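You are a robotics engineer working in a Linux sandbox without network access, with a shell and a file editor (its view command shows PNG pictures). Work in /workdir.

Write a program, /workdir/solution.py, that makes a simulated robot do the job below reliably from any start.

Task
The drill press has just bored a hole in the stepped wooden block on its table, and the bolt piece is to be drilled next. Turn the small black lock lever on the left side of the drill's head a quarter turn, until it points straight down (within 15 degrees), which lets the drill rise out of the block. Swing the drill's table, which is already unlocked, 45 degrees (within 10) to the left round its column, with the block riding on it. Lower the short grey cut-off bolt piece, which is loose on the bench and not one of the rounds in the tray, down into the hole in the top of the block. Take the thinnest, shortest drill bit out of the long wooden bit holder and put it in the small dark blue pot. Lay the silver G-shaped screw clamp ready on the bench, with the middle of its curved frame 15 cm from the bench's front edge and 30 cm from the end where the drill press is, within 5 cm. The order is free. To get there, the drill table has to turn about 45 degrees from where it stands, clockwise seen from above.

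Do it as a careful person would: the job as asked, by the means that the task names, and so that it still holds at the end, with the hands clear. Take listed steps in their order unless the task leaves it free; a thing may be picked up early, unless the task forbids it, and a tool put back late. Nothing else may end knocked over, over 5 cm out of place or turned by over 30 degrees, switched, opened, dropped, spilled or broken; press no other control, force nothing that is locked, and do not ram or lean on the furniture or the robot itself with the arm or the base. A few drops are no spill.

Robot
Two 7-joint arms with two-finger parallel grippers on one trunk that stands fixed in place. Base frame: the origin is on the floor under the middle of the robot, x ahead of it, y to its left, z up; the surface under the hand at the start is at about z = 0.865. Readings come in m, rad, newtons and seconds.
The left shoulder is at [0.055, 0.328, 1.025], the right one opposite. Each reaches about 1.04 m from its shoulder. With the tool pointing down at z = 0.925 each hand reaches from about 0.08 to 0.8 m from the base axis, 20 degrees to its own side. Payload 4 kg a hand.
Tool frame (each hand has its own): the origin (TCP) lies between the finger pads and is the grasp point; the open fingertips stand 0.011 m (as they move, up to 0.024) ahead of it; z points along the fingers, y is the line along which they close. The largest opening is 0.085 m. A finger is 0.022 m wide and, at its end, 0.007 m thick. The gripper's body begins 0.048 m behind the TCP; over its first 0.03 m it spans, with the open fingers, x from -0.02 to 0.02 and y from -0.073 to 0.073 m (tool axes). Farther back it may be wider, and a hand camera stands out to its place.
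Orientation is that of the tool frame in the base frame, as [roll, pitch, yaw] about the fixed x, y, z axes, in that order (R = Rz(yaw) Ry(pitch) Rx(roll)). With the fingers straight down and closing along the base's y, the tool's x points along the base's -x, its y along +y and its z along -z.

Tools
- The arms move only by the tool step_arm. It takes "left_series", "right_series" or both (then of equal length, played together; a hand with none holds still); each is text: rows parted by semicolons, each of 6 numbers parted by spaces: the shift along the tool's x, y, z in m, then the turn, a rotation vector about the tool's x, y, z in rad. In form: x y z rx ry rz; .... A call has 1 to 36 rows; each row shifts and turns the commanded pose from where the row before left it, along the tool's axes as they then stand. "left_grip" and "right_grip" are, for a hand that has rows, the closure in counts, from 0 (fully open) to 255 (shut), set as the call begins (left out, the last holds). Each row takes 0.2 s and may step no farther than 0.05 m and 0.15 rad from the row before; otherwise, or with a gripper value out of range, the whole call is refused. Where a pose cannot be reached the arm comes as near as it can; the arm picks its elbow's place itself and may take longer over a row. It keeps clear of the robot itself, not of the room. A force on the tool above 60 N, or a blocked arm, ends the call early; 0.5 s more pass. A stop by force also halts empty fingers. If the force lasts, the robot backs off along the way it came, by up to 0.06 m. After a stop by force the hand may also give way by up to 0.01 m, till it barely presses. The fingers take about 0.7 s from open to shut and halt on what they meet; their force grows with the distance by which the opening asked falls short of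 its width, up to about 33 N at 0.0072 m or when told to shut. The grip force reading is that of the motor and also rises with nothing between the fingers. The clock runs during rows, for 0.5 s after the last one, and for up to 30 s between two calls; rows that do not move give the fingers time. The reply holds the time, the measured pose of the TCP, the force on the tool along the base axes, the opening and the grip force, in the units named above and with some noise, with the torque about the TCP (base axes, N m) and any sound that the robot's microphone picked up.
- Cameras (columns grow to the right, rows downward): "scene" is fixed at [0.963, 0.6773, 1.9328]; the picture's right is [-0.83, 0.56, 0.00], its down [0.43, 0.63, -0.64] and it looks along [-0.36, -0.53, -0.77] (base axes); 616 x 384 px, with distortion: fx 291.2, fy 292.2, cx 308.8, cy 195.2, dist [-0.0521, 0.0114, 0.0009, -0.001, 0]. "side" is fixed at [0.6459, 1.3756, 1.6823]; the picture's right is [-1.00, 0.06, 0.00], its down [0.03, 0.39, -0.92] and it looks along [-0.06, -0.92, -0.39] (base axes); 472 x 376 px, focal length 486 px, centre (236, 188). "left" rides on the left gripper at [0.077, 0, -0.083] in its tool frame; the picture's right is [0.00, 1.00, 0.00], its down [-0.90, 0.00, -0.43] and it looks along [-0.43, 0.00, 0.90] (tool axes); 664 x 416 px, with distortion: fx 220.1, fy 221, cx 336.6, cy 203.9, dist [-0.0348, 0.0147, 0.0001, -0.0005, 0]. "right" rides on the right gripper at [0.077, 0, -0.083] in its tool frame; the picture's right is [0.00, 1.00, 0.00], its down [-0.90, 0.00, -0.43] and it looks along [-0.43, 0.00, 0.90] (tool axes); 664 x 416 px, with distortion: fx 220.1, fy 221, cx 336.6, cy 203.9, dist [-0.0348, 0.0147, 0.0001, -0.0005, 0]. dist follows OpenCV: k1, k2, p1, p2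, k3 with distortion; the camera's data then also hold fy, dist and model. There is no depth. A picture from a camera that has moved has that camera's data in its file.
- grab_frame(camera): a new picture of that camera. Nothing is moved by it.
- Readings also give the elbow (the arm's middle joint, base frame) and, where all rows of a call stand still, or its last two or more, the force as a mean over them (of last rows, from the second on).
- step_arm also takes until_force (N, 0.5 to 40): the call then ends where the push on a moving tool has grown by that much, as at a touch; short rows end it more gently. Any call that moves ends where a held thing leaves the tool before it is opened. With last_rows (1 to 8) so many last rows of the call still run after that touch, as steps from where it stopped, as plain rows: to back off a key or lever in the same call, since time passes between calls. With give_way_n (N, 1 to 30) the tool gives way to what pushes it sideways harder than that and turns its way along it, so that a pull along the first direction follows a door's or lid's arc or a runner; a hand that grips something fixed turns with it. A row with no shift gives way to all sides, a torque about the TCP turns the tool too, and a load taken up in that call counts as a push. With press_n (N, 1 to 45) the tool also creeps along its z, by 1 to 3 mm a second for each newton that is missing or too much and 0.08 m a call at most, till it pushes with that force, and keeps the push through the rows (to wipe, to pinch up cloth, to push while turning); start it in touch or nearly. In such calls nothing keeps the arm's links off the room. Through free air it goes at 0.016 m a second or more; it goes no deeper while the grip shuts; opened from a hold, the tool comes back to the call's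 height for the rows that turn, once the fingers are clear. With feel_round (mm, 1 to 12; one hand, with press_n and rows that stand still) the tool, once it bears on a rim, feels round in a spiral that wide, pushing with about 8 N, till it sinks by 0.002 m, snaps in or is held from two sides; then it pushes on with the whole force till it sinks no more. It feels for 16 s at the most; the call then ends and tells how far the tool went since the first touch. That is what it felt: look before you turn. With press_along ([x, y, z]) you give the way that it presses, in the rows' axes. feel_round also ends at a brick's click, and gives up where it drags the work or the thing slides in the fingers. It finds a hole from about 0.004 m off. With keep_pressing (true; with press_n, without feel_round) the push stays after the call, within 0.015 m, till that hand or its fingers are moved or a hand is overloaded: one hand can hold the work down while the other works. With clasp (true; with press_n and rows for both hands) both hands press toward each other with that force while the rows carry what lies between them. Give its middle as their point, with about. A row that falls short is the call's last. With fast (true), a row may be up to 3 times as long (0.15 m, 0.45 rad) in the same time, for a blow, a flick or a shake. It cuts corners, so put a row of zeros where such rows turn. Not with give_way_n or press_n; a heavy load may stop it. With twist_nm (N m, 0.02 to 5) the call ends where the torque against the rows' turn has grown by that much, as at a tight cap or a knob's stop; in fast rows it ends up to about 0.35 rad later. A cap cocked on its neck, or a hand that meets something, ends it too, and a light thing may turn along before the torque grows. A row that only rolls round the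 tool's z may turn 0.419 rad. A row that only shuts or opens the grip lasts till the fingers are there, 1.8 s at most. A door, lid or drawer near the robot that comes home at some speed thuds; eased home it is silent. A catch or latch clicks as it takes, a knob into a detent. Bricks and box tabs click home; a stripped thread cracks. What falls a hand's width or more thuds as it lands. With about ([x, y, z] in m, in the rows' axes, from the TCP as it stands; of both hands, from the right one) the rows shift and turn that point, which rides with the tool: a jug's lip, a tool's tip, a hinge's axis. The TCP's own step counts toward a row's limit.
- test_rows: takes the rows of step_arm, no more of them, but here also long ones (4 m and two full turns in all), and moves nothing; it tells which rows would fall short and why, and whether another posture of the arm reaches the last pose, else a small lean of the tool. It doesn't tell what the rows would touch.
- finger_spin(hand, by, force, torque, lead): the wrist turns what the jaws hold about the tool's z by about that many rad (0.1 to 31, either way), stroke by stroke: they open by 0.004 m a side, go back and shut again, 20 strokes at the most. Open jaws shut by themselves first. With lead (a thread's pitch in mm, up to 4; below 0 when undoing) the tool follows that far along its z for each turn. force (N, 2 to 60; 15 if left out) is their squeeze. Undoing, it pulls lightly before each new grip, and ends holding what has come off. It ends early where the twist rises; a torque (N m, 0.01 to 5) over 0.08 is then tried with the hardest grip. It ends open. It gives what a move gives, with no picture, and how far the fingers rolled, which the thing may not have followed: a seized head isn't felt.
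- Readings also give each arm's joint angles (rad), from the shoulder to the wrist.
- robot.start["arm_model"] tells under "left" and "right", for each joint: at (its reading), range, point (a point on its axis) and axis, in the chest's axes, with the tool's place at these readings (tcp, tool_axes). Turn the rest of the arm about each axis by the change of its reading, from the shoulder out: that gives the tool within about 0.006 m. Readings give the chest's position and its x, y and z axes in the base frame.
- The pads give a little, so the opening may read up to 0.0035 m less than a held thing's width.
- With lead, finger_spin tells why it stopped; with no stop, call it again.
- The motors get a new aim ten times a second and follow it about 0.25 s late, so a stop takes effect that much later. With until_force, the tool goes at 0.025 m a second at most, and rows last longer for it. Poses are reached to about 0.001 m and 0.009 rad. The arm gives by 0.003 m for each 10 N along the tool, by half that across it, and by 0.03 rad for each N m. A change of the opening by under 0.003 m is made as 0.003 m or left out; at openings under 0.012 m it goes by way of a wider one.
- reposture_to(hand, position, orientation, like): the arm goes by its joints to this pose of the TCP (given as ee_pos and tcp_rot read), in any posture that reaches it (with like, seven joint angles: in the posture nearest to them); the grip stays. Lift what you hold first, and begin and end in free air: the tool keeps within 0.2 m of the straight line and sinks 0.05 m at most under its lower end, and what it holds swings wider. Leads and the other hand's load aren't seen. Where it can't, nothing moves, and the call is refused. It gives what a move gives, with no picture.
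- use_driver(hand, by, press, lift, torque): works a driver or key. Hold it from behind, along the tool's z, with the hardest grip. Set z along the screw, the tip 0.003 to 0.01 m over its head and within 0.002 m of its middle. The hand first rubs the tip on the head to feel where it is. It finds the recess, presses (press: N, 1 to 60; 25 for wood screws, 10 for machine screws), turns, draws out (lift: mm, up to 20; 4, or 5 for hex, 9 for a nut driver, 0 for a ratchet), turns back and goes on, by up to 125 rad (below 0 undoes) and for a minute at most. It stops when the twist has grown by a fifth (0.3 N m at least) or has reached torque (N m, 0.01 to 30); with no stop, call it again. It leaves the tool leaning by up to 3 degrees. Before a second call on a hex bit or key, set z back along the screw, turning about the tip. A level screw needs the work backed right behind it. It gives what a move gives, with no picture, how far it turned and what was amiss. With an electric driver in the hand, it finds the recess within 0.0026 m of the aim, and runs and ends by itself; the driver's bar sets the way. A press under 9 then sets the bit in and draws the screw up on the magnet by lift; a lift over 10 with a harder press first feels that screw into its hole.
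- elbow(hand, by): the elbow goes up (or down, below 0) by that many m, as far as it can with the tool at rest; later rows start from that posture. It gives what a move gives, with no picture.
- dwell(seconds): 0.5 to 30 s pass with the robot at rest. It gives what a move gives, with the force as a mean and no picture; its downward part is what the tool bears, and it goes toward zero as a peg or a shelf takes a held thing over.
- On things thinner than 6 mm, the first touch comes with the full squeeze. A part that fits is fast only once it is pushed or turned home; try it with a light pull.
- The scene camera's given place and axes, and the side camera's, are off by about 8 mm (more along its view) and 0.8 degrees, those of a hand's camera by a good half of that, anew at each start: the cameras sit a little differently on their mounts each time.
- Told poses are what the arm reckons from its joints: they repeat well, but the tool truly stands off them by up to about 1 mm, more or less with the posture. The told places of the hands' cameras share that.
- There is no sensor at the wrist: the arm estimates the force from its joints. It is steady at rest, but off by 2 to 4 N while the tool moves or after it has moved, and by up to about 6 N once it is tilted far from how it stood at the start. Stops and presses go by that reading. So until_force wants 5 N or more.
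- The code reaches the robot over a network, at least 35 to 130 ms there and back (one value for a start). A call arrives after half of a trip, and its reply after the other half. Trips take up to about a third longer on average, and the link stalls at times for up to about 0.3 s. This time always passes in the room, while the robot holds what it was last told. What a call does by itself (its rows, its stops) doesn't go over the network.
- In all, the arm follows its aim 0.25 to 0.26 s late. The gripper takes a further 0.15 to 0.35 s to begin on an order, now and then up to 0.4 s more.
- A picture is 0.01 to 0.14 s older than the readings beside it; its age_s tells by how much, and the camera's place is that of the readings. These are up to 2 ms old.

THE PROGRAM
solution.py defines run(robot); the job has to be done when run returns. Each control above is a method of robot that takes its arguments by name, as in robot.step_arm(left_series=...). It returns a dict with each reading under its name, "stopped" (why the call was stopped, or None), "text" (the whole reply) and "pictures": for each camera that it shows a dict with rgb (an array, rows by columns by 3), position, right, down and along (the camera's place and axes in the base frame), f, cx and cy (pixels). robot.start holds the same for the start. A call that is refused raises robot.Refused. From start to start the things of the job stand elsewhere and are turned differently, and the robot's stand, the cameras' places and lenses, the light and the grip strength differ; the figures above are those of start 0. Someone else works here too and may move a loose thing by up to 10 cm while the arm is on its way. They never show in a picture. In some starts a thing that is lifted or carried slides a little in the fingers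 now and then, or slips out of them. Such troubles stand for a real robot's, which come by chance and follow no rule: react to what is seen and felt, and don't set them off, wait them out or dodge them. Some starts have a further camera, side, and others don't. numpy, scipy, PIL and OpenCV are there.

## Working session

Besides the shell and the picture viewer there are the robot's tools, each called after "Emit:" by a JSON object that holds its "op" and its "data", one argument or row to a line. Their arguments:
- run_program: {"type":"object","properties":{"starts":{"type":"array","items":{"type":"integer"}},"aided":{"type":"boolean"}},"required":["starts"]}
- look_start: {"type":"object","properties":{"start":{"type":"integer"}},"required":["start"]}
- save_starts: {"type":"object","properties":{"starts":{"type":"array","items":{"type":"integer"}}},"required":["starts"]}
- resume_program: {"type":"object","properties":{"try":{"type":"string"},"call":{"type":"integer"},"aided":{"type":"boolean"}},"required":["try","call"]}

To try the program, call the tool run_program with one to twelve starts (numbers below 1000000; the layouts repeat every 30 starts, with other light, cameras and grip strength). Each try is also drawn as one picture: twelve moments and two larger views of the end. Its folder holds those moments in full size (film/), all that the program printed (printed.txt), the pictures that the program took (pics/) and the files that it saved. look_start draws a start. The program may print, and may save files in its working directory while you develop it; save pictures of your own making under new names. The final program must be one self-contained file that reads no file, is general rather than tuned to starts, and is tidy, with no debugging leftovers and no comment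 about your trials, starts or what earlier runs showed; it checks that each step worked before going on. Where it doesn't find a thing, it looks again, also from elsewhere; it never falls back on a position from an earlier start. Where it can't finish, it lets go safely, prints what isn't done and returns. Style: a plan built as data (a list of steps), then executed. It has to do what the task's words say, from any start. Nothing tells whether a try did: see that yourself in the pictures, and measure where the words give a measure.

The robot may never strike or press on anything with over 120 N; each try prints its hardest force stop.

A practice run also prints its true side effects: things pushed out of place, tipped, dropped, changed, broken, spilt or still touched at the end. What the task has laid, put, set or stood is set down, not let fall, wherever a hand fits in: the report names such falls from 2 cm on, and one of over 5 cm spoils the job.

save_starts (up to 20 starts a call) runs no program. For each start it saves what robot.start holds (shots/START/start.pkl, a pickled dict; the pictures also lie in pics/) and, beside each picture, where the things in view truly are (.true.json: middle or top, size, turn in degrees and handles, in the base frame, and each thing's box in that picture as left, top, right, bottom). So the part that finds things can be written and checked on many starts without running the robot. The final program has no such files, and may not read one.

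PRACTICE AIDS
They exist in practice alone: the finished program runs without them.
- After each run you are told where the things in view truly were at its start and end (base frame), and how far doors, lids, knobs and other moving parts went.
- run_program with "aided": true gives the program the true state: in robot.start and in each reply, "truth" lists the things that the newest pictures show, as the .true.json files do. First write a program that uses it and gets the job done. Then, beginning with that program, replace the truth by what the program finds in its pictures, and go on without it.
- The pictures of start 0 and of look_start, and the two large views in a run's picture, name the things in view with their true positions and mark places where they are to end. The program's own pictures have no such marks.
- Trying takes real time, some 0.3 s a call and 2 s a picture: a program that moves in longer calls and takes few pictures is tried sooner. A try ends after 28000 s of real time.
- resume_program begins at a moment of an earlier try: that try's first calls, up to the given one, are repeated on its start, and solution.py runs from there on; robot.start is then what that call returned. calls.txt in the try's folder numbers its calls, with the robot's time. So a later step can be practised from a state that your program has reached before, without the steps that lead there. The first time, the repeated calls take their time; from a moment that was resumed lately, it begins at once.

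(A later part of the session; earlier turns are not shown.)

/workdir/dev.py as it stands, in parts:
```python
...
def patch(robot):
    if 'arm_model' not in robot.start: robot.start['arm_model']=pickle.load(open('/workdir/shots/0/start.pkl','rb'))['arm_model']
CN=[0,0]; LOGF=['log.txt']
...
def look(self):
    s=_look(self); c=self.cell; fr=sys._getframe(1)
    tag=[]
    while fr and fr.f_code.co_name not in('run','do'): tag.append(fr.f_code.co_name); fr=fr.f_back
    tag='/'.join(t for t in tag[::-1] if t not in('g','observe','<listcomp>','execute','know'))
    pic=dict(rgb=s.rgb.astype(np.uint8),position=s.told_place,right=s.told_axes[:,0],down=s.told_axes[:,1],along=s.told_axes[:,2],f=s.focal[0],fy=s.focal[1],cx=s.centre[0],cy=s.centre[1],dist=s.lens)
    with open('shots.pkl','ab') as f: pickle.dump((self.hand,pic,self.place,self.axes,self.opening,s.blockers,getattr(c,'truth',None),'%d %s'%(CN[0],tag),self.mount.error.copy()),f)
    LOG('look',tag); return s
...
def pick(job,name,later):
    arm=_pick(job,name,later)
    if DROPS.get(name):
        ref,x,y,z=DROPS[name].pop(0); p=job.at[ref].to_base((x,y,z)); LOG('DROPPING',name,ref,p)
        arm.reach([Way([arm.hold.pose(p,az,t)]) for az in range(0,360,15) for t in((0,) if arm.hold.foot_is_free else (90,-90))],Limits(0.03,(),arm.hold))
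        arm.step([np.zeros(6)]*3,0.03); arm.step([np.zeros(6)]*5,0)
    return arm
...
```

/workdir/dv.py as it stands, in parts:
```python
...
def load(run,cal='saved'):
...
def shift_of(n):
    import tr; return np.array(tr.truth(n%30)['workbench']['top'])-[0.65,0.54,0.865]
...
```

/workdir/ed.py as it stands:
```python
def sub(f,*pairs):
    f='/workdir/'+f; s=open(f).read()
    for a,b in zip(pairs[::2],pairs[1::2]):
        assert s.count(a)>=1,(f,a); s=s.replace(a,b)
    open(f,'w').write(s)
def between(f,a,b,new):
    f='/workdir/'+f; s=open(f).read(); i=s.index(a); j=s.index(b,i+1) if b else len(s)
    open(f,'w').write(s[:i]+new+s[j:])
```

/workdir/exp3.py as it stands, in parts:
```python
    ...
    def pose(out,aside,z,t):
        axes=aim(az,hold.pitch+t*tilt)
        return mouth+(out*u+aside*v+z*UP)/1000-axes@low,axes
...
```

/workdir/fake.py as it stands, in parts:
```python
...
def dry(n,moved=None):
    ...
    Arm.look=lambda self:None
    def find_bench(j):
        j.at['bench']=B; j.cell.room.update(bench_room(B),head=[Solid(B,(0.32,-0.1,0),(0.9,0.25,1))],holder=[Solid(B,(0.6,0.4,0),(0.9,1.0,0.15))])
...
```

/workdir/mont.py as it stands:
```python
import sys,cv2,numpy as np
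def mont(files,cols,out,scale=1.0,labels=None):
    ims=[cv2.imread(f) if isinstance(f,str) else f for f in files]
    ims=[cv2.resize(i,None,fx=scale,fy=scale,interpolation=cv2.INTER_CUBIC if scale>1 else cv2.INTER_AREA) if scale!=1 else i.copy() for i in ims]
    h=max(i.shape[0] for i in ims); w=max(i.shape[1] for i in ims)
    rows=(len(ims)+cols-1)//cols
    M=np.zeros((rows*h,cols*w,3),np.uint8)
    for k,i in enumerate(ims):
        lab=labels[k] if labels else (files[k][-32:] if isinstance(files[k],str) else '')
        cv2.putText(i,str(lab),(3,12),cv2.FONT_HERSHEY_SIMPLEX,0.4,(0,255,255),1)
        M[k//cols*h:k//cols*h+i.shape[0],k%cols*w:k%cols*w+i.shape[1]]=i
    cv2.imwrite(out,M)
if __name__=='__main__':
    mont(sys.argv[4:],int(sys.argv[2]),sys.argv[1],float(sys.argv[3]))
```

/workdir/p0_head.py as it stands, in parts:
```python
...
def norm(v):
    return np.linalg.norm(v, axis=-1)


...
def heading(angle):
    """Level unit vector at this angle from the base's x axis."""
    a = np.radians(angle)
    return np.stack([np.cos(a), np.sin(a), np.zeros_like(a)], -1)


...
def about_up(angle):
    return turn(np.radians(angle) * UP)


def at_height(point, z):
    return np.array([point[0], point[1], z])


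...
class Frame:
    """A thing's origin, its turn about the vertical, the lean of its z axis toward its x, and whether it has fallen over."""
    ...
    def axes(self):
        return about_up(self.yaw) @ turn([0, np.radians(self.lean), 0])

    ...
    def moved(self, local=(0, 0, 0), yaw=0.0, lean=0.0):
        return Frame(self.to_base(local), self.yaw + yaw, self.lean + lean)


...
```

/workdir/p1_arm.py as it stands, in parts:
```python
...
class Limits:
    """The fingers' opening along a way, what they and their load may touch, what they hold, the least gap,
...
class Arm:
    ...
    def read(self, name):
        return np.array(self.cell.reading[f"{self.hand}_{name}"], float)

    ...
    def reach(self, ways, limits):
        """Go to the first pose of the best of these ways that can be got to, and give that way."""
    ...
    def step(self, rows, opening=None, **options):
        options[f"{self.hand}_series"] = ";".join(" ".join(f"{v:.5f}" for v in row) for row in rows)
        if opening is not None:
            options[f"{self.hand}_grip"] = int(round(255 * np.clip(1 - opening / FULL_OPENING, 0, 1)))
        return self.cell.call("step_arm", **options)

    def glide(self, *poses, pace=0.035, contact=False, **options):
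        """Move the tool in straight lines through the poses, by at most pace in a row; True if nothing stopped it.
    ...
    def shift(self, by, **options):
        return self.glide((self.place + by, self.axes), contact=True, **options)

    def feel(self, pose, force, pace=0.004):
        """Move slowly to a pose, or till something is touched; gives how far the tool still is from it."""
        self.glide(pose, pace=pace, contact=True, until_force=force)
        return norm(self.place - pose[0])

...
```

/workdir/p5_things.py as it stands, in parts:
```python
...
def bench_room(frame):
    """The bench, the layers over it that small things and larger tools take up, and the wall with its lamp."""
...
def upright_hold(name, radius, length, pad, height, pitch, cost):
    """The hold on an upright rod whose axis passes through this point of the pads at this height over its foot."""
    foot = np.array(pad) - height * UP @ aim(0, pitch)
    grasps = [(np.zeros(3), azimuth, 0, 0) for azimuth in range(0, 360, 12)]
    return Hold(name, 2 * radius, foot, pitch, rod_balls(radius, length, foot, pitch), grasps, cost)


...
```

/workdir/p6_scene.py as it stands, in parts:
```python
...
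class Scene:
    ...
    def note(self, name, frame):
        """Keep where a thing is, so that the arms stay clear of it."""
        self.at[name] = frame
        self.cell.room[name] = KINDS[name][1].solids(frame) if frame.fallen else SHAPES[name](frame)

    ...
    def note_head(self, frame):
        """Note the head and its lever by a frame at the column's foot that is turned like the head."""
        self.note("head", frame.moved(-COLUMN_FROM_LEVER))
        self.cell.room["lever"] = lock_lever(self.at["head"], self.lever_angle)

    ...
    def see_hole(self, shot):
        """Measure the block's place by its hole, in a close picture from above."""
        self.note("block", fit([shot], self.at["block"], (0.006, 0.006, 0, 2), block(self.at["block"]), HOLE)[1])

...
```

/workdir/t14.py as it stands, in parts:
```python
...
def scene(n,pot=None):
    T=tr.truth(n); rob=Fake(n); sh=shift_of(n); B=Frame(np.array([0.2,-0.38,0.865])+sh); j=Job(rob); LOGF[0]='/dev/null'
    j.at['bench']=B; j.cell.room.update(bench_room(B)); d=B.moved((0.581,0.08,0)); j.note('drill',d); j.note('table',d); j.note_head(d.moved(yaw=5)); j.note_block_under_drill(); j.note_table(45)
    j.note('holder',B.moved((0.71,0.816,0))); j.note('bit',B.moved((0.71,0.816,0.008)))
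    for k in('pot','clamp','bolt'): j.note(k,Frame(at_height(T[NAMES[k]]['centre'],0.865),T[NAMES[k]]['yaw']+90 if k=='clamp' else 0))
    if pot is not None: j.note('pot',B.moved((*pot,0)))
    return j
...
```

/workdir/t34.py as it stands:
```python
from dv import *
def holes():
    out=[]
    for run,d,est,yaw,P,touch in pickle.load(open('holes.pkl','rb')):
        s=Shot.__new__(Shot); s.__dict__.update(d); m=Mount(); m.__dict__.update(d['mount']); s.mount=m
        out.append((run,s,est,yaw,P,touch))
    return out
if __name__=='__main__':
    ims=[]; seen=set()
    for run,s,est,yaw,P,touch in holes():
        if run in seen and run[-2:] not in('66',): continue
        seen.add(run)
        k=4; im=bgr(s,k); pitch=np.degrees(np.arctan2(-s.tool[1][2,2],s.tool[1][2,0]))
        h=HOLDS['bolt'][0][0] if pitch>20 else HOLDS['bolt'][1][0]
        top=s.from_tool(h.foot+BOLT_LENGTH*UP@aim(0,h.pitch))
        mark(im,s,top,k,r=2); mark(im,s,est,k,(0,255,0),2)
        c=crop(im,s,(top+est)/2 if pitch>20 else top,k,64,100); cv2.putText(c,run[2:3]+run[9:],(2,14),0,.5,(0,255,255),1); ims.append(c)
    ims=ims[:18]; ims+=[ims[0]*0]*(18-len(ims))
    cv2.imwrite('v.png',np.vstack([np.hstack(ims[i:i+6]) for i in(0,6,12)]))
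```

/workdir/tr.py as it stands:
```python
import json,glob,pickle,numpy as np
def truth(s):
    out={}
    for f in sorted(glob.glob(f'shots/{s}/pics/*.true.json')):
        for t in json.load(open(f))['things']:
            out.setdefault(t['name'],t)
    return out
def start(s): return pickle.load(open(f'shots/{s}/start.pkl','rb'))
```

```bash
cd /workdir && python3 - <<'E'
import tr
T=tr.truth(11)
for k in('cut-off bolt piece','holding block bore','split holding block'):
    print(T.get(k))
E
cat exp2.py; cat exp1.py | head -60; ls old; grep -n "def insert_bolt" -A28 old/fallback_018.py
```

```text
{'name': 'cut-off bolt piece', 'centre': [0.593, -0.157, 0.878], 'size': [0.01, 0.01, 0.027], 'yaw': -41.0, 'tilt': 0, 'foot_top_z': [0.865, 0.892], 'box': [82, 257, 100, 270]}
{'name': 'holding block bore', 'top': [0.702, -0.411, 1.009], 'size': [0.01, 0.01], 'yaw': -90.0}
None
from exp1 import *
def spiral(arm,mouth,az,sb,radius,force):
    hold=arm.hold; R=about_up(az); log=[]
    def rel(n): log.append('%s %s F%s%s'%(n,((arm.foot+sb-mouth)@R*1000).round(1),(arm.read('force')@R).round(0)[[0,2]],'!'*bool(arm.cell.reading['stopped'])))
    arm.glide(hold.pose(mouth-sb+0.002*UP,az),pace=0.01); rel('above'); t=arm.cell.reading['t']
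    r=arm.step([np.zeros(6)]*3,press_along=(-UP@arm.axes).tolist(),press_n=force,feel_round=radius); rel('end')
    return arm.foot[2]-mouth[2],' | '.join(log)+' %.1fs %s'%(r['t']-t,r['stopped'] or '')
def trials(robot,run,hand,cases,k=0,hold=HOLDS['bolt'][0][0],how=spiral):
    cell,arm,est,az=setup(robot,run,hand,k); arm.hold=hold; R=about_up(az)
    import io,contextlib
    for dx,dy,*args in cases:
        arm.glide(hold.pose(est+0.008*UP-0.026*heading(az),az),pace=0.01)
        with contextlib.redirect_stdout(io.StringIO()):
            est=fit([arm.look()],Frame(est),(0.003,0.003,0,0),pattern=HOLE)[1].origin
            mouth,sb,s=measure(arm,est,az,hold)
        T=cell.truth; pre='%s tilt %s in tool %s'%((dx,dy,*args),T['cut-off bolt piece']['tilt'],((T['cut-off bolt piece']['centre']-arm.place)@arm.axes*1000).round(0)[[0,2]])
        d,log=how(arm,mouth+R@[dx/1000,dy/1000,0],az,sb,*args)
        print('IN    ' if d<-0.009 else 'FAILED',pre,log)
        est=at_height(arm.foot+sb,est[2])
        arm.shift((est[2]+0.008-arm.foot[2])*UP,pace=0.004)
def run(robot):
    trials(robot,'021_start66','left',[(0,0,1,8),(0,0,2,8),(0,0,1,6),(0,0,2,6),(0,0,1,8),(0,0,2,8),(0,0,1,6),(0,0,2,6)])
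import dev
from dev import *
from t35 import outline_shift
def setup(robot,run,hand,k=0):
    patch(robot); cell=Cell(robot); arm=cell.arms[hand]
    import t34
    _,s,est,yaw,P,touch=[h for h in t34.holes() if h[0]==run][k]
    arm.mount.error=s.mount.error; arm.mount.wood=s.mount.wood; arm.mount.matches=[0]*50
    cell.call('dwell',seconds=0.5)
    return cell,arm,est,bearing(np.cross(UP,s.tool[1][:,1]))
def measure(arm,mouth,az,hold):
    s=arm.look(); R=about_up(az)
    out=heading(np.arange(0,360,10))
    sh,g,res,E=outline_shift(s,mouth+0.0048*out,out)
    top=s.from_tool(hold.foot+BOLT_LENGTH*UP@aim(0,hold.pitch)); arc=heading(az+np.linspace(-45,45,13))
    tips=s.from_tool(corners(np.linspace(-0.002,0.008,8),(-BOLT_RADIUS,BOLT_RADIUS),(0.024,))); inward=np.tile([s.tool[1][:,1],-s.tool[1][:,1]],(8,1))
    sb,gb,resb,Eb=outline_shift(s,np.vstack([top+BOLT_RADIUS*arc,tips]),np.vstack([arc,inward]),0.003)
    print('hole',(sh@R*1000).round(2),'g %.2f res %.2f'%(g*1000,res),'bolt',(sb@R*1000).round(2),'g %.2f res %.2f'%(gb*1000,resb))
    return mouth+sh,sb,s
def run(robot):
    cell,arm,est,az=setup(robot,'021_start66','left'); hold=arm.hold=HOLDS['bolt'][0][0]; R=about_up(az)
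    arm.glide(hold.pose(est+0.006*UP-0.026*heading(az),az),pace=0.01)
    mouth,sb,_=measure(arm,est,az,hold)
    arm.glide(hold.pose(est+0.006*UP,az),pace=0.01)
    _,sb,s=measure(arm,est,az,hold)
    goal=mouth-sb
    for dx,dy in [(2,0),(-2,0),(0,2),(0,-2),(1.2,0),(-1.2,0),(0,1.2),(0,-1.2),(.6,0),(-.6,0),(0,.6),(0,-.6),(0,0)]:
        p=goal+R@[dx/1000,dy/1000,0]
        for _ in range(2): arm.glide(hold.pose(p+0.002*UP,az),pace=0.005)
        e0=(arm.foot-goal)@R*1000; F0=arm.read('force')
        left=arm.feel(hold.pose(p-0.005*UP,az),6,0.001)
        print((dx,dy),'above',e0.round(2),'end',((arm.foot-goal)@R*1000).round(2),'dF',((arm.read('force')-F0)@R).round(1),'rot',(turn_between(arm.axes,aim(az,50))*1000).round(1),cell.reading['stopped'] and 'touch',cell.reading['t'])
        arm.glide(hold.pose(p+0.002*UP,az),pace=0.005,contact=True)
    arm.glide(hold.pose(est+0.006*UP-0.026*heading(az),az),pace=0.01)
    measure(arm,est,az,hold)
fallback_018.py
p0_head.py
p1_arm.py
p2_cell.py
p3_cam.py
p4_fit.py
p5_things.py
p6_job.py
v5
1768:    def insert_bolt(self):
1769-        arm = self.pick("bolt", self.inserting)
1770-        for radius in (2, 3, 4):
1771-            azimuth = arm.reach(*self.inserting(arm.hold)).note
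1772-            self.note("block", fit([arm.look()], self.at["block"], (0.003, 0.003, 0, 1), self.solids("block"), HOLE)[1])
1773-            mouth = self.at["block"].origin
1774-            arm.glide(arm.hold.pose(mouth + 0.01 * UP, azimuth), pace=0.01)
1775-            if arm.feel(arm.hold.pose(mouth - 0.012 * UP, azimuth), 6, 0.002) > 0.004:
1776-                arm.step([np.zeros(6)] * 3, press_n=8, feel_round=radius, press_along=(-UP @ arm.axes).tolist())
1777-            if arm.foot[2] < mouth[2] - 0.007:
1778-                self.let_go(arm)
1779-                self.note("bolt", Frame(mouth - 0.024 * UP))
1780-                return self.know("bolt")
1781-            arm.shift(0.025 * UP)
1782-        raise Trouble("the bolt does not go into the hole")
1783-
1784-    def bolt_is_in(self):
1785-        return "bolt" in self.inside
1786-
1787-    # ------------------------------------------------------------ the drill bit
1788-
1789-    def release_way(self, arm, hold, azimuth):
1790-        """The way, with about this azimuth, that brings the held bit deepest into the pot and leaves the hand room."""
1791-        pot, balls = self.at["pot"].origin, hand_balls(POTTING.opening)
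1792-        fingers = corners((-0.011, 0.011), (-0.016, 0.016), (0.024, -0.02))
1793-        solids = self.solids("holder", "wall", "clutter", "clamp")
1794-
1795-        def judge(changes):
1796-            """Costs of turning the hand and of shifting the bit's foot from the pot's middle, and the hand's poses."""
```

```bash
cd /workdir && for d in runs/0{1[4-9],2[0-2]}_*; do [ -f $d/log.txt ] && echo $d $(grep -c "===== lower the bolt" $d/log.txt) $(grep -c "feel_round" $d/log.txt) $(grep -m1 -oE "w 0.009[0-9] f[0-9]+" $d/log.txt); done
```

```text
runs/014_start0 0 5 w 0.0095 f33
runs/015_start1 0 1 w 0.0092 f21
runs/015_start2 0 0 w 0.0093 f25
runs/015_start3 0 1 w 0.0092 f39
runs/015_start4 0 1 w 0.0097 f39
runs/015_start5 0 0
runs/015_start6 0 0
runs/016_start0 1 1 w 0.0091 f33
runs/016_start18 1 1 w 0.0091 f21
runs/016_start26 1 0 w 0.0091 f43
runs/016_start7 1 1 w 0.0092 f36
runs/017_start23 7 0 w 0.0091 f29
runs/017_start26 1 1 w 0.0091 f43
runs/017_start3 7 0
runs/017_start7 1 1 w 0.0097 f37
runs/019_start39 7 0 w 0.0092 f38
runs/020_start12 4 1 w 0.0096 f40
runs/020_start16 7 0 w 0.0092 f28
runs/021_start60 1 1 w 0.0096 f35
runs/021_start61 1 1 w 0.0097 f22
runs/021_start62 1 1 w 0.0092 f40
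runs/021_start63 1 1 w 0.0092 f35
runs/021_start64 2 3 w 0.0097 f28
runs/021_start65 1 0 w 0.0092 f34
runs/021_start66 1 2 w 0.0092 f31
runs/021_start67 1 1 w 0.0094 f22
runs/021_start68 1 1 w 0.0096 f30
runs/021_start70 0 0
runs/022_start66 0 0 w 0.0092 f32
```

```bash
cd /workdir && for d in runs/0{1[4-9],2[0-1]}_*; do [ -f $d/log.txt ] && grep -q feel_round $d/log.txt && echo "== $d" && grep -B4 "feel_round" $d/log.txt | grep -E "feel_round|until_force|HELD bolt" | sed -e 's/ cpu.*//; s/stopped in \(row [0-9]*\).*/STOP \1/; s/ w 0.009. T//; s/\[[0-9]* \([0-9]*s\)\] */\1 /; s/{.press_n.: 8, .feel_round.: \(.\)}/FR\1/' | cut -c1-210; done 2>&1 | head -90
```

```text
== runs/014_start0
231s step r [ 0.6762 -0.2102  1.0737] F [-0.5  0.4 -0.4] w 0.0095 f33 {'until_force': 5} STOP row 6
237s step r [ 0.6744 -0.2123  1.0591] F [ 0.4 -1.  -1. ] w 0.0095 f33 FR2 STOP row 3
242s step r [ 0.6759 -0.2128  1.0736] F [ 0.2 -0.8 -0.7] w 0.0095 f32 {'until_force': 5} STOP row 6
248s step r [ 0.6755 -0.2099  1.0591] F [-0.4 -0.6 -1.6] w 0.0095 f32 FR2 STOP row 3
253s step r [ 0.6732 -0.2108  1.0734] F [-0.3  0.  -1.2] w 0.0095 f33 {'until_force': 5} STOP row 6
268s step r [ 0.6756 -0.2099  1.0597] F [ 0.3 -0.7  0. ] w 0.0095 f33 FR2 STOP row 3
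273s step r [ 0.6764 -0.2082  1.0728] F [ 0.   0.6 -0.5] w 0.0095 f32 {'until_force': 5} STOP row 7
287s step r [ 0.6794 -0.2071  1.0651] F [ 0.2  1.7 -1.5] w 0.0095 f33 FR2 STOP row 3
292s step r [ 0.6791 -0.208   1.0723] F [-1.2 -0.2  0.7] w 0.0095 f33 {'until_force': 5} STOP row 6
297s step r [ 0.6795 -0.2066  1.0594] F [-0.8 -0.9  0.1] w 0.0095 f33 FR2 STOP row 3
== runs/015_start1
216s HELD bolt [-9.  1. 25.] tilt 1 yaw -161.0 w 0.0092
217s step r [ 0.729  -0.3091  1.0726] F [ 1.7  0.2 -0.3] w 0.0092 f21 {'until_force': 6} STOP row 6
217s HELD bolt [-10.   1.  25.] tilt 1 yaw -161.0 w 0.0092
217s HELD bolt [-10.   1.  25.] tilt 1 yaw -161.0 w 0.0092
228s step r [ 0.7276 -0.3104  1.059 ] F [ 2.9 -1.1 -0.9] w 0.0092 f21 FR2 STOP row 3
== runs/015_start3
232s HELD bolt [-13.  -0.  27.] tilt 0 yaw -117.0 w 0.0092
234s step l [ 0.679  -0.2583  1.0761] F [ 0.8 -1.4  0. ] w 0.0092 f40 {'until_force': 6} STOP row 7
234s HELD bolt [-13.  -0.  27.] tilt 0 yaw -117.0 w 0.0092
234s HELD bolt [-13.  -0.  27.] tilt 0 yaw -117.0 w 0.0092
247s step l [ 0.675  -0.2579  1.0594] F [-0.2 -2.3  2.7] w 0.0092 f40 FR2 STOP row 3
== runs/015_start4
245s HELD bolt [-10.  -0.  25.] tilt 0 yaw -98.0 w 0.0094
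247s step r [ 0.6768 -0.3582  1.0734] F [-1.3  0.5  1.8] w 0.0094 f38 {'until_force': 6} STOP row 6
247s HELD bolt [-10.   0.  26.] tilt 0 yaw -98.0 w 0.0094
247s HELD bolt [-10.   0.  26.] tilt 0 yaw -98.0 w 0.0094
258s step r [ 0.6751 -0.3557  1.0654] F [-0.1  2.1 -0.1] w 0.0094 f39 FR2 STOP row 3
== runs/016_start0
259s HELD bolt [-13.   0.  25.] vs foot [-1.  1. 13.] tilt 0 yaw -19.0 
259s step r [ 0.6776 -0.2095  1.0748] F [ 0.2 -0.2 -0.9] w 0.0095 f33 {'until_force': 6} STOP row 9
259s HELD bolt [-13.   0.  25.] vs foot [-1.  1. 13.] tilt 0 yaw -19.0 
264s HELD bolt [-12.  -0.  25.] vs foot [-0.  1. 14.] tilt 0 yaw -19.0 
264s step r [ 0.6759 -0.2133  1.0592] F [ 0.  -0.8 -0.2] w 0.0095 f32 FR2 STOP row 3
== runs/016_start18
214s HELD bolt [-11.   0.  24.] vs foot [ 0. -1. 13.] tilt 1 yaw 52.0 
214s step r [ 0.775  -0.2619  1.073 ] F [-2.9  0.3  0.3] w 0.0091 f20 {'until_force': 6} STOP row 8
214s HELD bolt [-11.   0.  24.] vs foot [ 0. -1. 13.] tilt 1 yaw 52.0 
220s HELD bolt [-12.  -0.  24.] vs foot [ 0.  0. 13.] tilt 0 yaw 53.0 
220s step r [ 0.7721 -0.2626  1.0588] F [-2.6 -0.2  0.2] w 0.0091 f20 FR2 STOP row 3
== runs/016_start7
220s HELD bolt [-12.   0.  25.] vs foot [-1.  0. 13.] tilt 0 yaw 15.0 
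220s step r [ 0.6794 -0.2594  1.0738] F [ 1.7  0.4 -0.9] w 0.0092 f37 {'until_force': 6} STOP row 9
220s HELD bolt [-12.   0.  25.] vs foot [-1.  0. 13.] tilt 0 yaw 15.0 
228s HELD bolt [-11.   1.  24.] vs foot [-0. -0. 14.] tilt 0 yaw 16.0 
228s step r [ 0.6791 -0.2564  1.0596] F [ 0.7 -0.9 -0.7] w 0.0092 f36 FR2 STOP row 3
== runs/017_start26
219s HELD bolt [-13.   0.  23.] vs foot [-1.  1. 14.] tilt 0 yaw 108.0 
219s step r [ 0.6797 -0.3608  1.0726] F [ 0.2 -1.1  1.6] w 0.0091 f43 {'until_force': 6} STOP row 7
219s HELD bolt [-13.   0.  23.] vs foot [-1.  1. 14.] tilt 0 yaw 108.0 
237s HELD bolt [-12.   0.  23.] vs foot [-1.  0. 13.] tilt 0 yaw 108.0 
237s step r [ 0.6814 -0.3609  1.0588] F [-1.2  2.7  5.9] w 0.0091 f42 FR2  {'the right tool went since the first touch': [0.0016, -0.0001, 0.0]}
== runs/017_start7
236s HELD bolt [-12.   0.  25.] vs foot [-1.  1. 13.] tilt 0 yaw 49.0 
236s step r [ 0.6796 -0.2591  1.0738] F [ 0.9  0.2 -0.6] w 0.0097 f36 {'until_force': 6} STOP row 9
236s HELD bolt [-12.   0.  25.] vs foot [-1.  1. 13.] tilt 0 yaw 49.0 
248s HELD bolt [-11.   0.  24.] vs foot [-1.  1. 15.] tilt 1 yaw 41.0 
248s step r [ 0.6801 -0.256   1.0645] F [ 0.   0.6 -1.6] w 0.0092 f37 FR2 STOP row 3
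== runs/020_start12
400s HELD bolt [-14.   0.  23.] vs foot [-0. -0. 15.] tilt 0 yaw -55.0 
400s step r [ 0.6676 -0.1481  1.0637] F [-2.7 -1.8  3.2] w 0.0092 f40 {'until_force': 6} STOP row 9
400s HELD bolt [-14.   0.  23.] vs foot [-0. -0. 15.] tilt 0 yaw -55.0 
407s HELD bolt [-14.  -0.  23.] vs foot [-0.  0. 15.] tilt 0 yaw -54.0 
407s step r [ 0.667  -0.1511  1.0472] F [-1.8 -2.5  4. ] w 0.0092 f40 FR2 STOP row 3
== runs/021_start60
360s HELD bolt [-12.   0.  24.] vs foot [-1.  0. 13.] tilt 0 yaw -50.0 
360s step r [ 0.6791 -0.2104  1.0733] F [1.3 0.7 0.1] w 0.0092 f35 {'until_force': 6} STOP row 8
372s HELD bolt [-11.   1.  24.] vs foot [-1. -1. 13.] tilt 0 yaw -49.0 
372s step r [ 0.6771 -0.2093  1.0589] F [ 1.5 -0.7 -0.5] w 0.0092 f34 FR2 STOP row 3
== runs/021_start61
277s HELD bolt [-12.   1.  25.] vs foot [-1. -1. 13.] tilt 1 yaw -171.0 
277s step r [ 0.7292 -0.3079  1.0738] F [-2.2  0.7  0. ] w 0.0097 f23 {'until_force': 6} STOP row 9
283s HELD bolt [-12.   1.  25.] vs foot [-1. -1. 13.] tilt 1 yaw -170.0 
283s step r [ 0.7278 -0.3122  1.06  ] F [-1.9  0.7 -1.8] w 0.0097 f23 FR2 STOP row 3
== runs/021_start62
285s HELD bolt [-11.   0.  25.] vs foot [ 1. -1. 13.] tilt 1 yaw -35.0 
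285s step r [ 0.6763 -0.1601  1.0733] F [-1.5 -1.7  0.1] w 0.0092 f41 {'until_force': 6} STOP row 8
294s HELD bolt [-10.   1.  24.] vs foot [ 0. -1. 14.] tilt 0 yaw -35.0 
294s step r [ 0.6734 -0.1608  1.059 ] F [0.7 0.8 2.1] w 0.0092 f41 FR2 STOP row 3
== runs/021_start63
238s HELD bolt [-13.  -0.  25.] vs foot [-0.  1. 13.] tilt 1 yaw -156.0 
238s step r [ 0.6809 -0.2585  1.074 ] F [ 0.  -0.9  0. ] w 0.0092 f34 {'until_force': 6} STOP row 10
244s HELD bolt [-13.   0.  24.] vs foot [-1.  1. 13.] tilt 1 yaw -157.0 
244s step r [ 0.6812 -0.255   1.0599] F [ 0.6  0.7 -0.9] w 0.0092 f35 FR2 STOP row 3
== runs/021_start64
553s HELD bolt [-11.   0.  19.] vs foot [-0. -0. 18.] tilt 0 yaw 124.0 
553s step r [ 0.6764 -0.3512  1.0577] F [-0.6 -5.  -1.5] w 0.0092 f28 {'until_force': 6} STOP row 11
570s HELD bolt [-10.  -0.  20.] vs foot [ 0. -1. 18.] tilt 0 yaw 122.0 
570s step r [ 0.6782 -0.3497  1.0574] F [-2.4 -3.8  6.1] w 0.0092 f28 FR2  {'the right tool went since the first touch': [0.002, 0.0018, -0.0003]}
```

```bash
cd /workdir && f(){ sed -e 's/ cpu.*//; s/stopped in \(row [0-9]*\).*hand): /STOP \1 /; s/ w 0.009. T//; s/; the commanded.*//; s/{.press_n.: 8, .feel_round.: \(.\)}/FR\1/' | cut -c1-200; }; for d in runs/021_start64 runs/021_start66; do echo == $d; grep -B8 -A1 "feel_round" $d/log.txt | grep -E "feel_round|until_force|note block" | f;  grep -B1 "feel_round" $d/log.txt | grep HELD | f; done; echo; awk '/===== lower the bolt/{c++} c==1' runs/034_start15/log.txt | grep -E "HELD|note bolt|step" | f | head -16; awk '/===== lower the bolt/{c++} c==1' runs/034_start13/log.txt | grep -E "HELD|note bolt|step" | f | head -12
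```

```text
== runs/021_start64
[229 546s]   note block [ 0.6815 -0.369   1.033 ] -44.6  err [ 0.5 -2. ] true [ 0.681 -0.367  1.009] yaw -134.0 tilt None
[231 553s] step r [ 0.6764 -0.3512  1.0577] F [-0.6 -5.  -1.5] w 0.0092 f28 {'until_force': 6} STOP row 11 the force on the tool changed by as much as was asked
[232 570s] step r [ 0.6782 -0.3497  1.0574] F [-2.4 -3.8  6.1] w 0.0092 f28 FR2  {'the right tool went since the first touch': [0.002, 0.0018, -0.0003]}
[237 577s]   note block [ 0.6798 -0.3688  1.033 ] -44.6  err [-0.2 -1.8] true [ 0.68  -0.367  1.009] yaw -135.0 tilt None
[239 583s] step r [ 0.67   -0.3526  1.0575] F [-1.  -3.5 -0.8] w 0.0092 f28 {'until_force': 6} STOP row 10 the force on the tool changed by as much as was asked
[240 600s] step r [ 0.6661 -0.3548  1.057 ] F [ 1.8 -8.   8.4] w 0.0092 f28 FR3  {'the right tool went since the first touch': [-0.0038, -0.0022, -0.0003]}
[245 606s]   note block [ 0.6797 -0.3705  1.033 ] -40.9  err [ 0.7 -2.5] true [ 0.679 -0.368  1.009] yaw -134.0 tilt None
[247 612s] step r [ 0.6705 -0.3542  1.057 ] F [ 1.1 -4.3  0.6] w 0.0092 f27 {'until_force': 6} STOP row 10 the force on the tool changed by as much as was asked
[248 619s] step r [ 0.6715 -0.349   1.0457] F [-0.3 -3.4 -0.2] w 0.0092 f28 FR4 STOP row 3 it sank and bears again, or is held from two sides
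[232 570s]   HELD bolt [-10.  -0.  20.] vs foot [ 0. -1. 18.] tilt 0 yaw 122.0 
[240 600s]   HELD bolt [-10.  -0.  19.] vs foot [ 0.  0. 18.] tilt 0 yaw 137.0 
[248 619s]   HELD bolt [-10.   0.  19.] vs foot [-0. -1. 19.] tilt 0 yaw 136.0 
== runs/021_start66
[114 267s]   note block [ 0.6793 -0.1702  1.033 ] -44.6  err [-0.7 -2.2] true [ 0.68  -0.168  1.009] yaw -134.0 tilt None
[116 273s] step l [ 0.6775 -0.165   1.0733] F [-2.1 -0.2  3.2] w 0.0092 f32 {'until_force': 6} STOP row 9 the force on the tool changed by as much as was asked
[117 290s] step l [ 0.6782 -0.1632  1.0677] F [-2.6 -3.1  8.6] w 0.0092 f32 FR2  {'the left tool went since the first touch': [0.001, 0.0019, -0.006]}
[122 326s]   note block [ 0.6713 -0.1692  1.033 ] -41.7  err [  0.3 -11.2] true [ 0.671 -0.158  1.009] yaw -124.0 tilt None
[124 332s] step l [ 0.6697 -0.1632  1.072 ] F [-0.9 -1.1  2.4] w 0.0092 f32 {'until_force': 6} STOP row 9 the force on the tool changed by as much as was asked
[125 350s] step l [ 0.6744 -0.162   1.0598] F [-0.6 -0.7 10.7] w 0.0092 f32 FR3  {'the left tool went since the first touch': [0.0047, 0.0012, -0.0125]}

[103 219s] step l [ 0.6474 -0.1648  1.082 ] F [1.  0.  3.1] w 0.0316 f0 {'left_grip': 160}  
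[104 224s] step l [0.467  0.076  0.9578] F [-0.1  0.5  2. ] w 0.0316 f0   
[105 224s] step l [0.4667 0.0771 0.9578] F [-0.1  0.7  1.4] w 0.0316 f0   
[107 226s]   note bolt [0.4248 0.0442 0.865 ] 0.0  err [-0.2 -1.8] true [0.425 0.046 0.878] yaw -143.0 tilt 0
[108 231s] step l [0.4312 0.0488 0.904 ] F [0.5 0.  3.3] w 0.0316 f0 {'until_force': 9}  
[110 232s]   note bolt [0.4255 0.0434 0.865 ] 0.0  err [ 0.5 -2.6] true [0.425 0.046 0.878] yaw -143.0 tilt 0
[111 235s] step l [0.4314 0.0488 0.9043] F [0.5 0.1 3.1] w 0.0095 f26 {'left_grip': 255}  
[112 237s]   HELD bolt [-12.   0.  24.] vs foot [ 1.  1. 13.] tilt 1 yaw -142.0 
[112 237s] step l [0.4315 0.0486 0.9492] F [ 1.3 -0.2  1.4] w 0.0095 f26   
[113 241s]   HELD bolt [-13.  -1.  25.] vs foot [ 0.  2. 12.] tilt 1 yaw -59.0 
[113 241s] step l [ 0.6625 -0.1869  1.0845] F [0.6 2.2 2.5] w 0.0095 f26   
[114 242s]   HELD bolt [-13.  -2.  25.] vs foot [ 1.  2. 12.] tilt 1 yaw -58.0 
[114 242s] step l [ 0.6618 -0.1858  1.0845] F [0.7 0.2 2.3] w 0.0095 f26   
[115 243s]   HELD bolt [-13.  -1.  25.] vs foot [ 0.  2. 12.] tilt 1 yaw -58.0 
[116 243s]   HELD bolt [-13.  -1.  25.] vs foot [ 0.  2. 12.] tilt 1 yaw -58.0 
[117 247s]   HELD bolt [-14.  -2.  24.] vs foot [-2.  8. 10.] tilt 21 yaw -58.0 
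[96 187s] step r [ 0.6515 -0.2164  1.0818] F [-0.4  0.2  0.5] w 0.0313 f0 {'right_grip': 160}  
[97 190s] step r [ 0.5335 -0.2387  1.0816] F [ 1.  -1.8  0.1] w 0.0316 f0   
[98 193s] step r [ 0.3121 -0.1633  0.9567] F [ 1.  -0.9  1.7] w 0.0316 f0   
[99 194s] step r [ 0.3131 -0.1639  0.9582] F [ 1.1 -1.2  0.1] w 0.0316 f0   
[101 194s]   note bolt [ 0.3483 -0.201   0.865 ] 0.0  err [-0.7  1. ] true [ 0.349 -0.202  0.878] yaw -71.0 tilt 0
[102 200s] step r [ 0.3433 -0.1943  0.9049] F [-0.2 -1.1  2.2] w 0.0313 f0 {'until_force': 9}  
[104 201s]   note bolt [ 0.3484 -0.2031  0.865 ] 0.0  err [-0.6 -1.1] true [ 0.349 -0.202  0.878] yaw -71.0 tilt 0
[105 204s] step r [ 0.3431 -0.1938  0.9038] F [-0.8 -1.2  2.3] w 0.0096 f26 {'right_grip': 255}  
[106 206s]   HELD bolt [-8.  1. 26.] vs foot [-1. -0. 14.] tilt 0 yaw -71.0 
[106 206s] step r [ 0.3427 -0.194   0.949 ] F [ 0.1 -0.6 -0.8] w 0.0096 f26   
[107 210s]   HELD bolt [-11.   1.  26.] vs foot [-2.  0. 12.] tilt 1 yaw -68.0 
[107 210s] step r [ 0.6556 -0.2429  1.0841] F [-1.1 -0.3  0.3] w 0.0096 f26   
```

```bash
cd /workdir && cat t35.py | head -30; sed -n 1,200p p0_head.py | grep -nE "^def |^class |^[A-Z_]+ =|    def " 
```

```text
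from t34 import *
def outline_shift(shot, points, outward, reach=0.002):
    steps=np.linspace(-reach,reach,41); shift=np.zeros(3)
    img=cv2.GaussianBlur(shot.rgb.mean(2),(0,0),0.5)
    for _ in range(3):
        P=points[:,None]+shift+steps[:,None]*outward[:,None]
        u=shot.project(P); v=ndimage.map_coordinates(img,[u[...,1],u[...,0]],order=3)
        rise=np.gradient(v,axis=1); off=steps[rise.argmax(1)]; w=np.sqrt(np.clip(rise.max(1)/np.percentile(rise.max(1),60),0,1))
        r=least_squares(lambda x:w*(outward[:,:2]@x[:2]+x[2]-off)*1000,np.zeros(3),loss='cauchy',f_scale=0.15,x_scale=0.001)
        shift[:2]+=r.x[:2]
    return shift,r.x[2],np.median(np.abs(r.fun)),points+shift+(off[:,None]-0)*outward-np.r_[r.x[:2],0]
if __name__=='__main__':
    ims=[];seen=set()
    for run,s,est,yaw,P,touch in holes():
        if run in seen and run[-2:] not in('66',): continue
        seen.add(run)
        az=bearing(np.cross(UP,s.tool[1][:,1])); R=about_up(az); pitch=np.degrees(np.arctan2(-s.tool[1][2,2],s.tool[1][2,0]))
        if pitch<20: continue
        out=heading(np.arange(0,360,10))
        sh,g,res,E=outline_shift(s,est+0.005*out,out)
        h=HOLDS['bolt'][0][0]; top=s.from_tool(h.foot+BOLT_LENGTH*UP@aim(0,h.pitch))
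        arc=heading(az+np.linspace(-45,45,13))
        tips=s.from_tool(corners(np.linspace(-0.002,0.008,8),(-BOLT_RADIUS,BOLT_RADIUS),(0.024,))); inward=np.tile([s.tool[1][:,1],-s.tool[1][:,1]],(8,1))
        sb,gb,resb,Eb=outline_shift(s,np.vstack([top+BOLT_RADIUS*arc,tips]),np.vstack([arc,inward]),0.003)
        t=s.truth['holding block bore']['top']; b=np.array(s.truth['cut-off bolt piece']['centre'])
        print(run,'hole shift',(sh@R*1000)[:2].round(2),'grow %.2f res %.2f'%(g*1000,res),'| bolt',(sb@R*1000)[:2].round(2),'grow %.2f res %.2f'%(gb*1000,resb),'| rel err vs truth',((((est+sh)-(top+sb))-(t-b))@R*1000)[:2].round(1))
        k=6; im=bgr(s,k); dots(im,s,E,k); dots(im,s,Eb,k,(0,0,255)); c=crop(im,s,(top+est)/2,k,42,66); cv2.putText(c,run[2:3]+run[9:],(2,14),0,.5,(0,255,255),1); ims.append(c)
    ims=ims[:18]; ims+=[ims[0]*0]*(18-len(ims))
    cv2.imwrite('v.png',np.vstack([np.hstack(ims[i:i+6]) for i in(0,6,12)]))
17:UP = np.array([0.0, 0.0, 1.0])
18:HANDS = ("left", "right")
19:BENCH_HEIGHT = 0.865
22:class Trouble(Exception):
26:class NoWay(Trouble):
32:def norm(v):
36:def unit(v):
41:def heading(angle):
47:def bearing(v):
51:def wrap(angle):
55:def turn(vector):
59:def turn_between(first, second):
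64:def about_up(angle):
68:def at_height(point, z):
72:def aim(azimuth, pitch, roll=0.0):
80:def corners(*spans):
85:def lattice(low, high, spacing, z):
91:def rectangle(low, high, z, spacing=0.004):
97:def circle(radius, z, count=16):
101:def disc(radius, z, spacing):
106:def border(x, y, z, spacing):
111:def stroke(path, z, spacing=0.004):
118:class Frame:
126:    def axes(self):
129:    def to_base(self, local):
132:    def to_local(self, point):
135:    def moved(self, local=(0, 0, 0), yaw=0.0, lean=0.0):
140:class Solid:
150:    def distance(self, points):
158:    def outline(self, eye):
189:def rod(frame, radius, start, end):
194:def backed(pose, distance):
199:def raised(pose, height):
```

```bash
cd /workdir && cat > rv.py <<'E'
"""rebuild a Job from an earlier run's log, for resume experiments"""
import dev,re,glob
from dev import *
import dv
def calls_of(run,text):
    return [int(l[1:].split()[0]) for l in open(glob.glob(f'/workdir/runs/{run}*/log.txt')[0]) if '=====' in l and text in l]
def which(robot,runs,text):
    """the run among these whose log fits the present readings"""
    for run in runs:
        L=open(glob.glob(f'/workdir/runs/{run}*/log.txt')[0]).read().split('\n')
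        for c in calls_of(run,text):
            ls=[l for l in L if re.match(r'\[\d+ \d+s\] (step|repo) ',l) and int(l[1:].split()[0])<=c]
            m=re.match(r'\[\d+ \d+s\] \w+ (\w) \[(.*?)\]',ls[-1]); p=np.array(m[2].split(),float)
            if norm(p-robot.start[{'l':'left','r':'right'}[m[1]]+'_ee_pos'])<0.003: return run,c
    raise SystemExit('no run fits')
def revive(robot,run,call):
    patch(robot); job=Job(robot); n=int(run.split('start')[1]); CN[0]=call
    B=job.at['bench']=Frame(np.array([0.2,-0.38,0.865])+shift_of(n)); job.cell.room.update(bench_room(B))
    keep=LOGF[0]; LOGF[0]='/dev/null'
    for l in open(glob.glob(f'/workdir/runs/{run}*/log.txt')[0]):
        m=re.match(r'\[(\d+) \d+s\]   note (\w+) \[(.*?)\] (\S+) (FALLEN)?',l)
        if m and int(m[1])<=call: job.note(m[2],Frame(np.array(m[3].split(),float),float(m[4]),fallen=bool(m[5])))
    job.lever_angle,job.drill_is_up=90,True; job.note_head(job.at['head'].moved(COLUMN_FROM_LEVER)); LOGF[0]=keep
    for s in load(run):
        if int(s.tag.split()[0])>call: break
        m=job.cell.arms[s.hand].mount; m.wood=s.mount.wood; m.error=s.err; s.mount=m; m.shots.append(s); m.matches=[0]*50
        if 'survey' in s.tag or 'find_bench' in s.tag: job.surveys.append(s)
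    job.unsure={'bit','clamp','pot'}
    job.cell.parked={a for a in job.cell.arms.values() if abs(a.place[1])>0.6 and a.place[0]<0.5 and a.place[2]>1.15}
    return job
E
cat > exp4.py <<'E'
from rv import *
RUNS=['034_start%d'%n for n in(11,12,13,14,15)]
def deep(h):
    HOLDS['bolt'][0]=[upright_hold("bolt",BOLT_RADIUS,BOLT_LENGTH,(-0.0082,0,0.0221),h,*c) for c in((50,0),(40,0.8),(62,0.8),(76,1.6))]
def inserting(job,hold):
    mouth=job.at['block'].origin
    return [Way([(mouth+0.05*UP-0.038*heading(a),aim(a,50)),hold.pose(mouth+0.006*UP,a),hold.pose(mouth-0.008*UP,a)],note=a) for a in (range(0,360,15) if hold.foot_is_free else ())],Limits(0.025,('block',),hold)
def trials(job,cases):
    arm=job.pick('bolt',partial(inserting,job)); print(arm.hand,arm.hold.pitch,'f',arm.read('finger_force'))
    for dx,dy,radius in cases:
        az=arm.reach(*inserting(job,arm.hold)).note; R=about_up(az); job.see_hole(arm.look()); mouth=job.at['block'].origin; T=job.cell.truth
        b=T['cut-off bolt piece']; rel=((mouth-T['holding block bore']['top'])+(b['centre']-arm.foot-0.0135*arm.axes@(UP@aim(0,arm.hold.pitch))))@R*1000
        goal=mouth+R@[dx/1000,dy/1000,0]
        arm.glide(arm.hold.pose(goal+0.006*UP,az),pace=0.01); t=arm.cell.reading['t']
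        arm.feel(arm.hold.pose(goal-0.008*UP,az),6,0.002); a=(arm.foot-mouth)@R*1000; why=''
        if arm.foot[2]>mouth[2]-0.005:
            r=arm.step([np.zeros(6)]*3,press_n=8,feel_round=radius,press_along=(-UP@arm.axes).tolist()); why=(r['stopped'] or '')[28:45]
        e=(arm.foot-mouth)@R*1000; b=job.cell.truth['cut-off bolt piece']
        print('IN    ' if e[2]<-5 else 'FAILED',(dx,dy,radius),'err',rel[:2].round(0),'touch',a.round(1),'end',e.round(1),'%.0fs'%(arm.cell.reading['t']-t),'tilt',b['tilt'],'z',b['centre'][2],'block',((np.array(job.cell.truth['holding block bore']['top'])-T['holding block bore']['top'])[:2]*1000).round(),why,flush=True)
        arm.shift((mouth[2]+0.008-arm.foot[2])*UP,pace=0.004)
CASES=[(0,0,3),(0,0,3),(2,0,3),(-2,0,3),(0,2,3),(0,-2,3),(2,2,4),(-2,-2,4),(0,0,4),(0,0,2)]
def run(robot):
    job=revive(robot,*which(robot,RUNS,'lower the bolt')); deep(0.0118); trials(job,CASES)
E
cat > solution.py <<'E'
import sys; sys.path.insert(0,'/workdir')
from exp4 import run
E
for s in 11 12 13 14 15; do grep "===== lower" runs/034_start$s/log.txt | cut -d' ' -f1 | tr '\n' ' '; echo; done; sed -n 92,97p runs/034_start11/calls.txt | cut -c1-100
```

```text
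[94 [144 [194 [247 
[101 
[95 [147 [201 
[102 [155 [180 [235 [288 
[102 [154 
92 182.2 s step_arm
93 183.3 s dwell
94 183.3 s grab_frame
95 187.8 s step_arm
96 191.6 s step_arm
97 192.3 s step_arm
```

Emit:
{"op": "resume_program", "data": {
  "try": "034_start14",
  "call": 102,
  "aided": true
}}

```text
start 14: the program crashed; ended at 210 s after 0 calls; force stops 0; side effects: none; picture: runs/035_start14/film.png
truly, at the start (base frame, m): quill lock lever middle [0.61, -0.303, 1.272], turned to 90.0 degrees (shut 0.0, open 90.0); drill table middle [0.676, -0.347, 0.978], turned to 0.0 degrees (shut 0.0, open 60.0); cut-off bolt piece middle [0.348, -0.095, 0.878], turned -74.0 degrees; holding block bore top [0.652, -0.361, 1.009], turned -90.0 degrees; 3 mm drill bit middle [0.91, 0.386, 0.903], turned 30.0 degrees; dip pot middle [0.814, 0.14, 0.89], turned 25.0 degrees; rusty screw clamp middle [0.544, 0.097, 0.877], turned -86.0 degrees; workbench top [0.65, 0.49, 0.865], turned -90.0 degrees; start button middle [0.589, -0.347, 1.289], slid to -0.0 (shut 0.0, open 0.004); chuck sleeve middle [0.652, -0.361, 1.155], turned to 0.0 degrees (shut -290.0, open 700.0); 9.5 mm drill bit middle [0.652, -0.361, 1.089], turned -90.0 degrees; chuck collar middle [0.652, -0.361, 1.179], turned to -0.0 degrees (shut 0.0, open 360.0); speed dial middle [0.582, -0.367, 1.319], turned to -0.0 degrees (shut 0.0, open 220.0); vice screw middle [0.57, 0.319, 0.908], turned to -0.0 degrees (shut -4200.0, open 3540.0); split holding block middle [0.652, -0.355, 1.01], turned -90.0 degrees; quill middle [0.652, -0.361, 1.256], slid to -0.0 (shut -0.036, open 0.014)
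truly, at the end (base frame, m): quill lock lever middle [0.635, -0.301, 1.247], turned to -0.0 degrees (shut 0.0, open 90.0); drill table middle [0.709, -0.273, 0.978], turned to 45.2 degrees (shut 0.0, open 60.0); holding block bore top [0.682, -0.266, 1.009], turned -135.0 degrees; dip pot middle [0.814, 0.14, 0.89], turned 25.0 degrees; rusty screw clamp middle [0.544, 0.097, 0.877], turned -86.0 degrees; workbench top [0.65, 0.49, 0.865], turned -90.0 degrees; split holding block middle [0.686, -0.262, 1.01], turned -135.0 degrees; 9.5 mm drill bit middle [0.652, -0.361, 1.125], turned -90.0 degrees; chuck sleeve middle [0.652, -0.361, 1.191], turned to 0.0 degrees (shut -290.0, open 700.0); chuck collar middle [0.652, -0.361, 1.215], turned to -0.0 degrees (shut 0.0, open 360.0); table collar middle [0.781, -0.35, 0.96], slid to -0.013 (shut 0.0, open 0.13); brass round middle [0.736, -0.101, 0.874], turned -8.0 degrees; start button middle [0.589, -0.347, 1.289], slid to -0.0 (shut 0.0, open 0.004); quill middle [0.652, -0.361, 1.292], slid to -0.036 (shut -0.036, open 0.014); stock tray middle [0.71, -0.08, 0.873], turned -90.0 degrees; brass round middle [0.713, -0.072, 0.874], turned 70.0 degrees
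truly, parts that move: quill lock lever turns from 0 (shut) to 90 (open) degrees: 90 at the start, -0 to 90 on the way, -0 at the end; drill table turns from 0 (shut) to 60 (open) degrees: 0 at the start, 0 to 45.2 on the way, 45.2 at the end; start button slides from 0 (shut) to 4 (open) mm: -0 at the start, -0 to -0 on the way, -0 at the end; chuck sleeve turns from -290 (shut) to 700 (open) degrees: 0 at the start, 0 to 0 on the way, 0 at the end; chuck collar turns from 0 (shut) to 360 (open) degrees: -0 at the start, -0 to -0 on the way, -0 at the end; speed dial turns from 0 (shut) to 220 (open) degrees: -0 at the start, -0 to -0 on the way, -0 at the end; vice screw turns from -4200 (shut) to 3540 (open) degrees: -0 at the start, -0 to -0 on the way, -0 at the end; quill slides from -36 (shut) to 14 (open) mm: -0 at the start, -36 to -0 on the way, -36 at the end
Traceback (most recent call last):
  File "/workdir/exp4.py", line 23, in run
    job=revive(robot,*which(robot,RUNS,'lower the bolt')); deep(0.0118); trials(job,CASES)
  File "/workdir/rv.py", line 18, in revive
    B=job.at['bench']=Frame(np.array([0.2,-0.38,0.865])+shift_of(n)); job.cell.room.update(bench_room(B))
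                                                        ~~~~~~~~^^^
  File "/workdir/dv.py", line 74, in shift_of
    import tr; return np.array(tr.truth(n%30)['workbench']['top'])-[0.65,0.54,0.865]
                               ~~~~~~~~~~~~~~^^^^^^^^^^^^^
KeyError: 'workbench'
```

```bash
cd /workdir && python3 - <<'E'
from ed import sub
sub('dv.py',"""import tr; return np.array(tr.truth(n%30)['workbench']['top'])-[0.65,0.54,0.865]""","""import tr; return at_height(np.array(tr.truth(n%30)['drill table']['centre'])-tr.truth(0)['drill table']['centre'],0)+np.array(tr.truth(0)['workbench']['top'])-[0.65,0.54,0.865]""")
E
python3 -c "
from dv import *
for n in (0,11,12,14,15,17): print(n,shift_of(n))"
```

```text
0 [0. 0. 0.]
11 [ 0.05 -0.1   0.  ]
12 [0.   0.05 0.  ]
14 [ 0.   -0.05  0.  ]
15 [0. 0. 0.]
17 [ 0.05 -0.2   0.  ]
```

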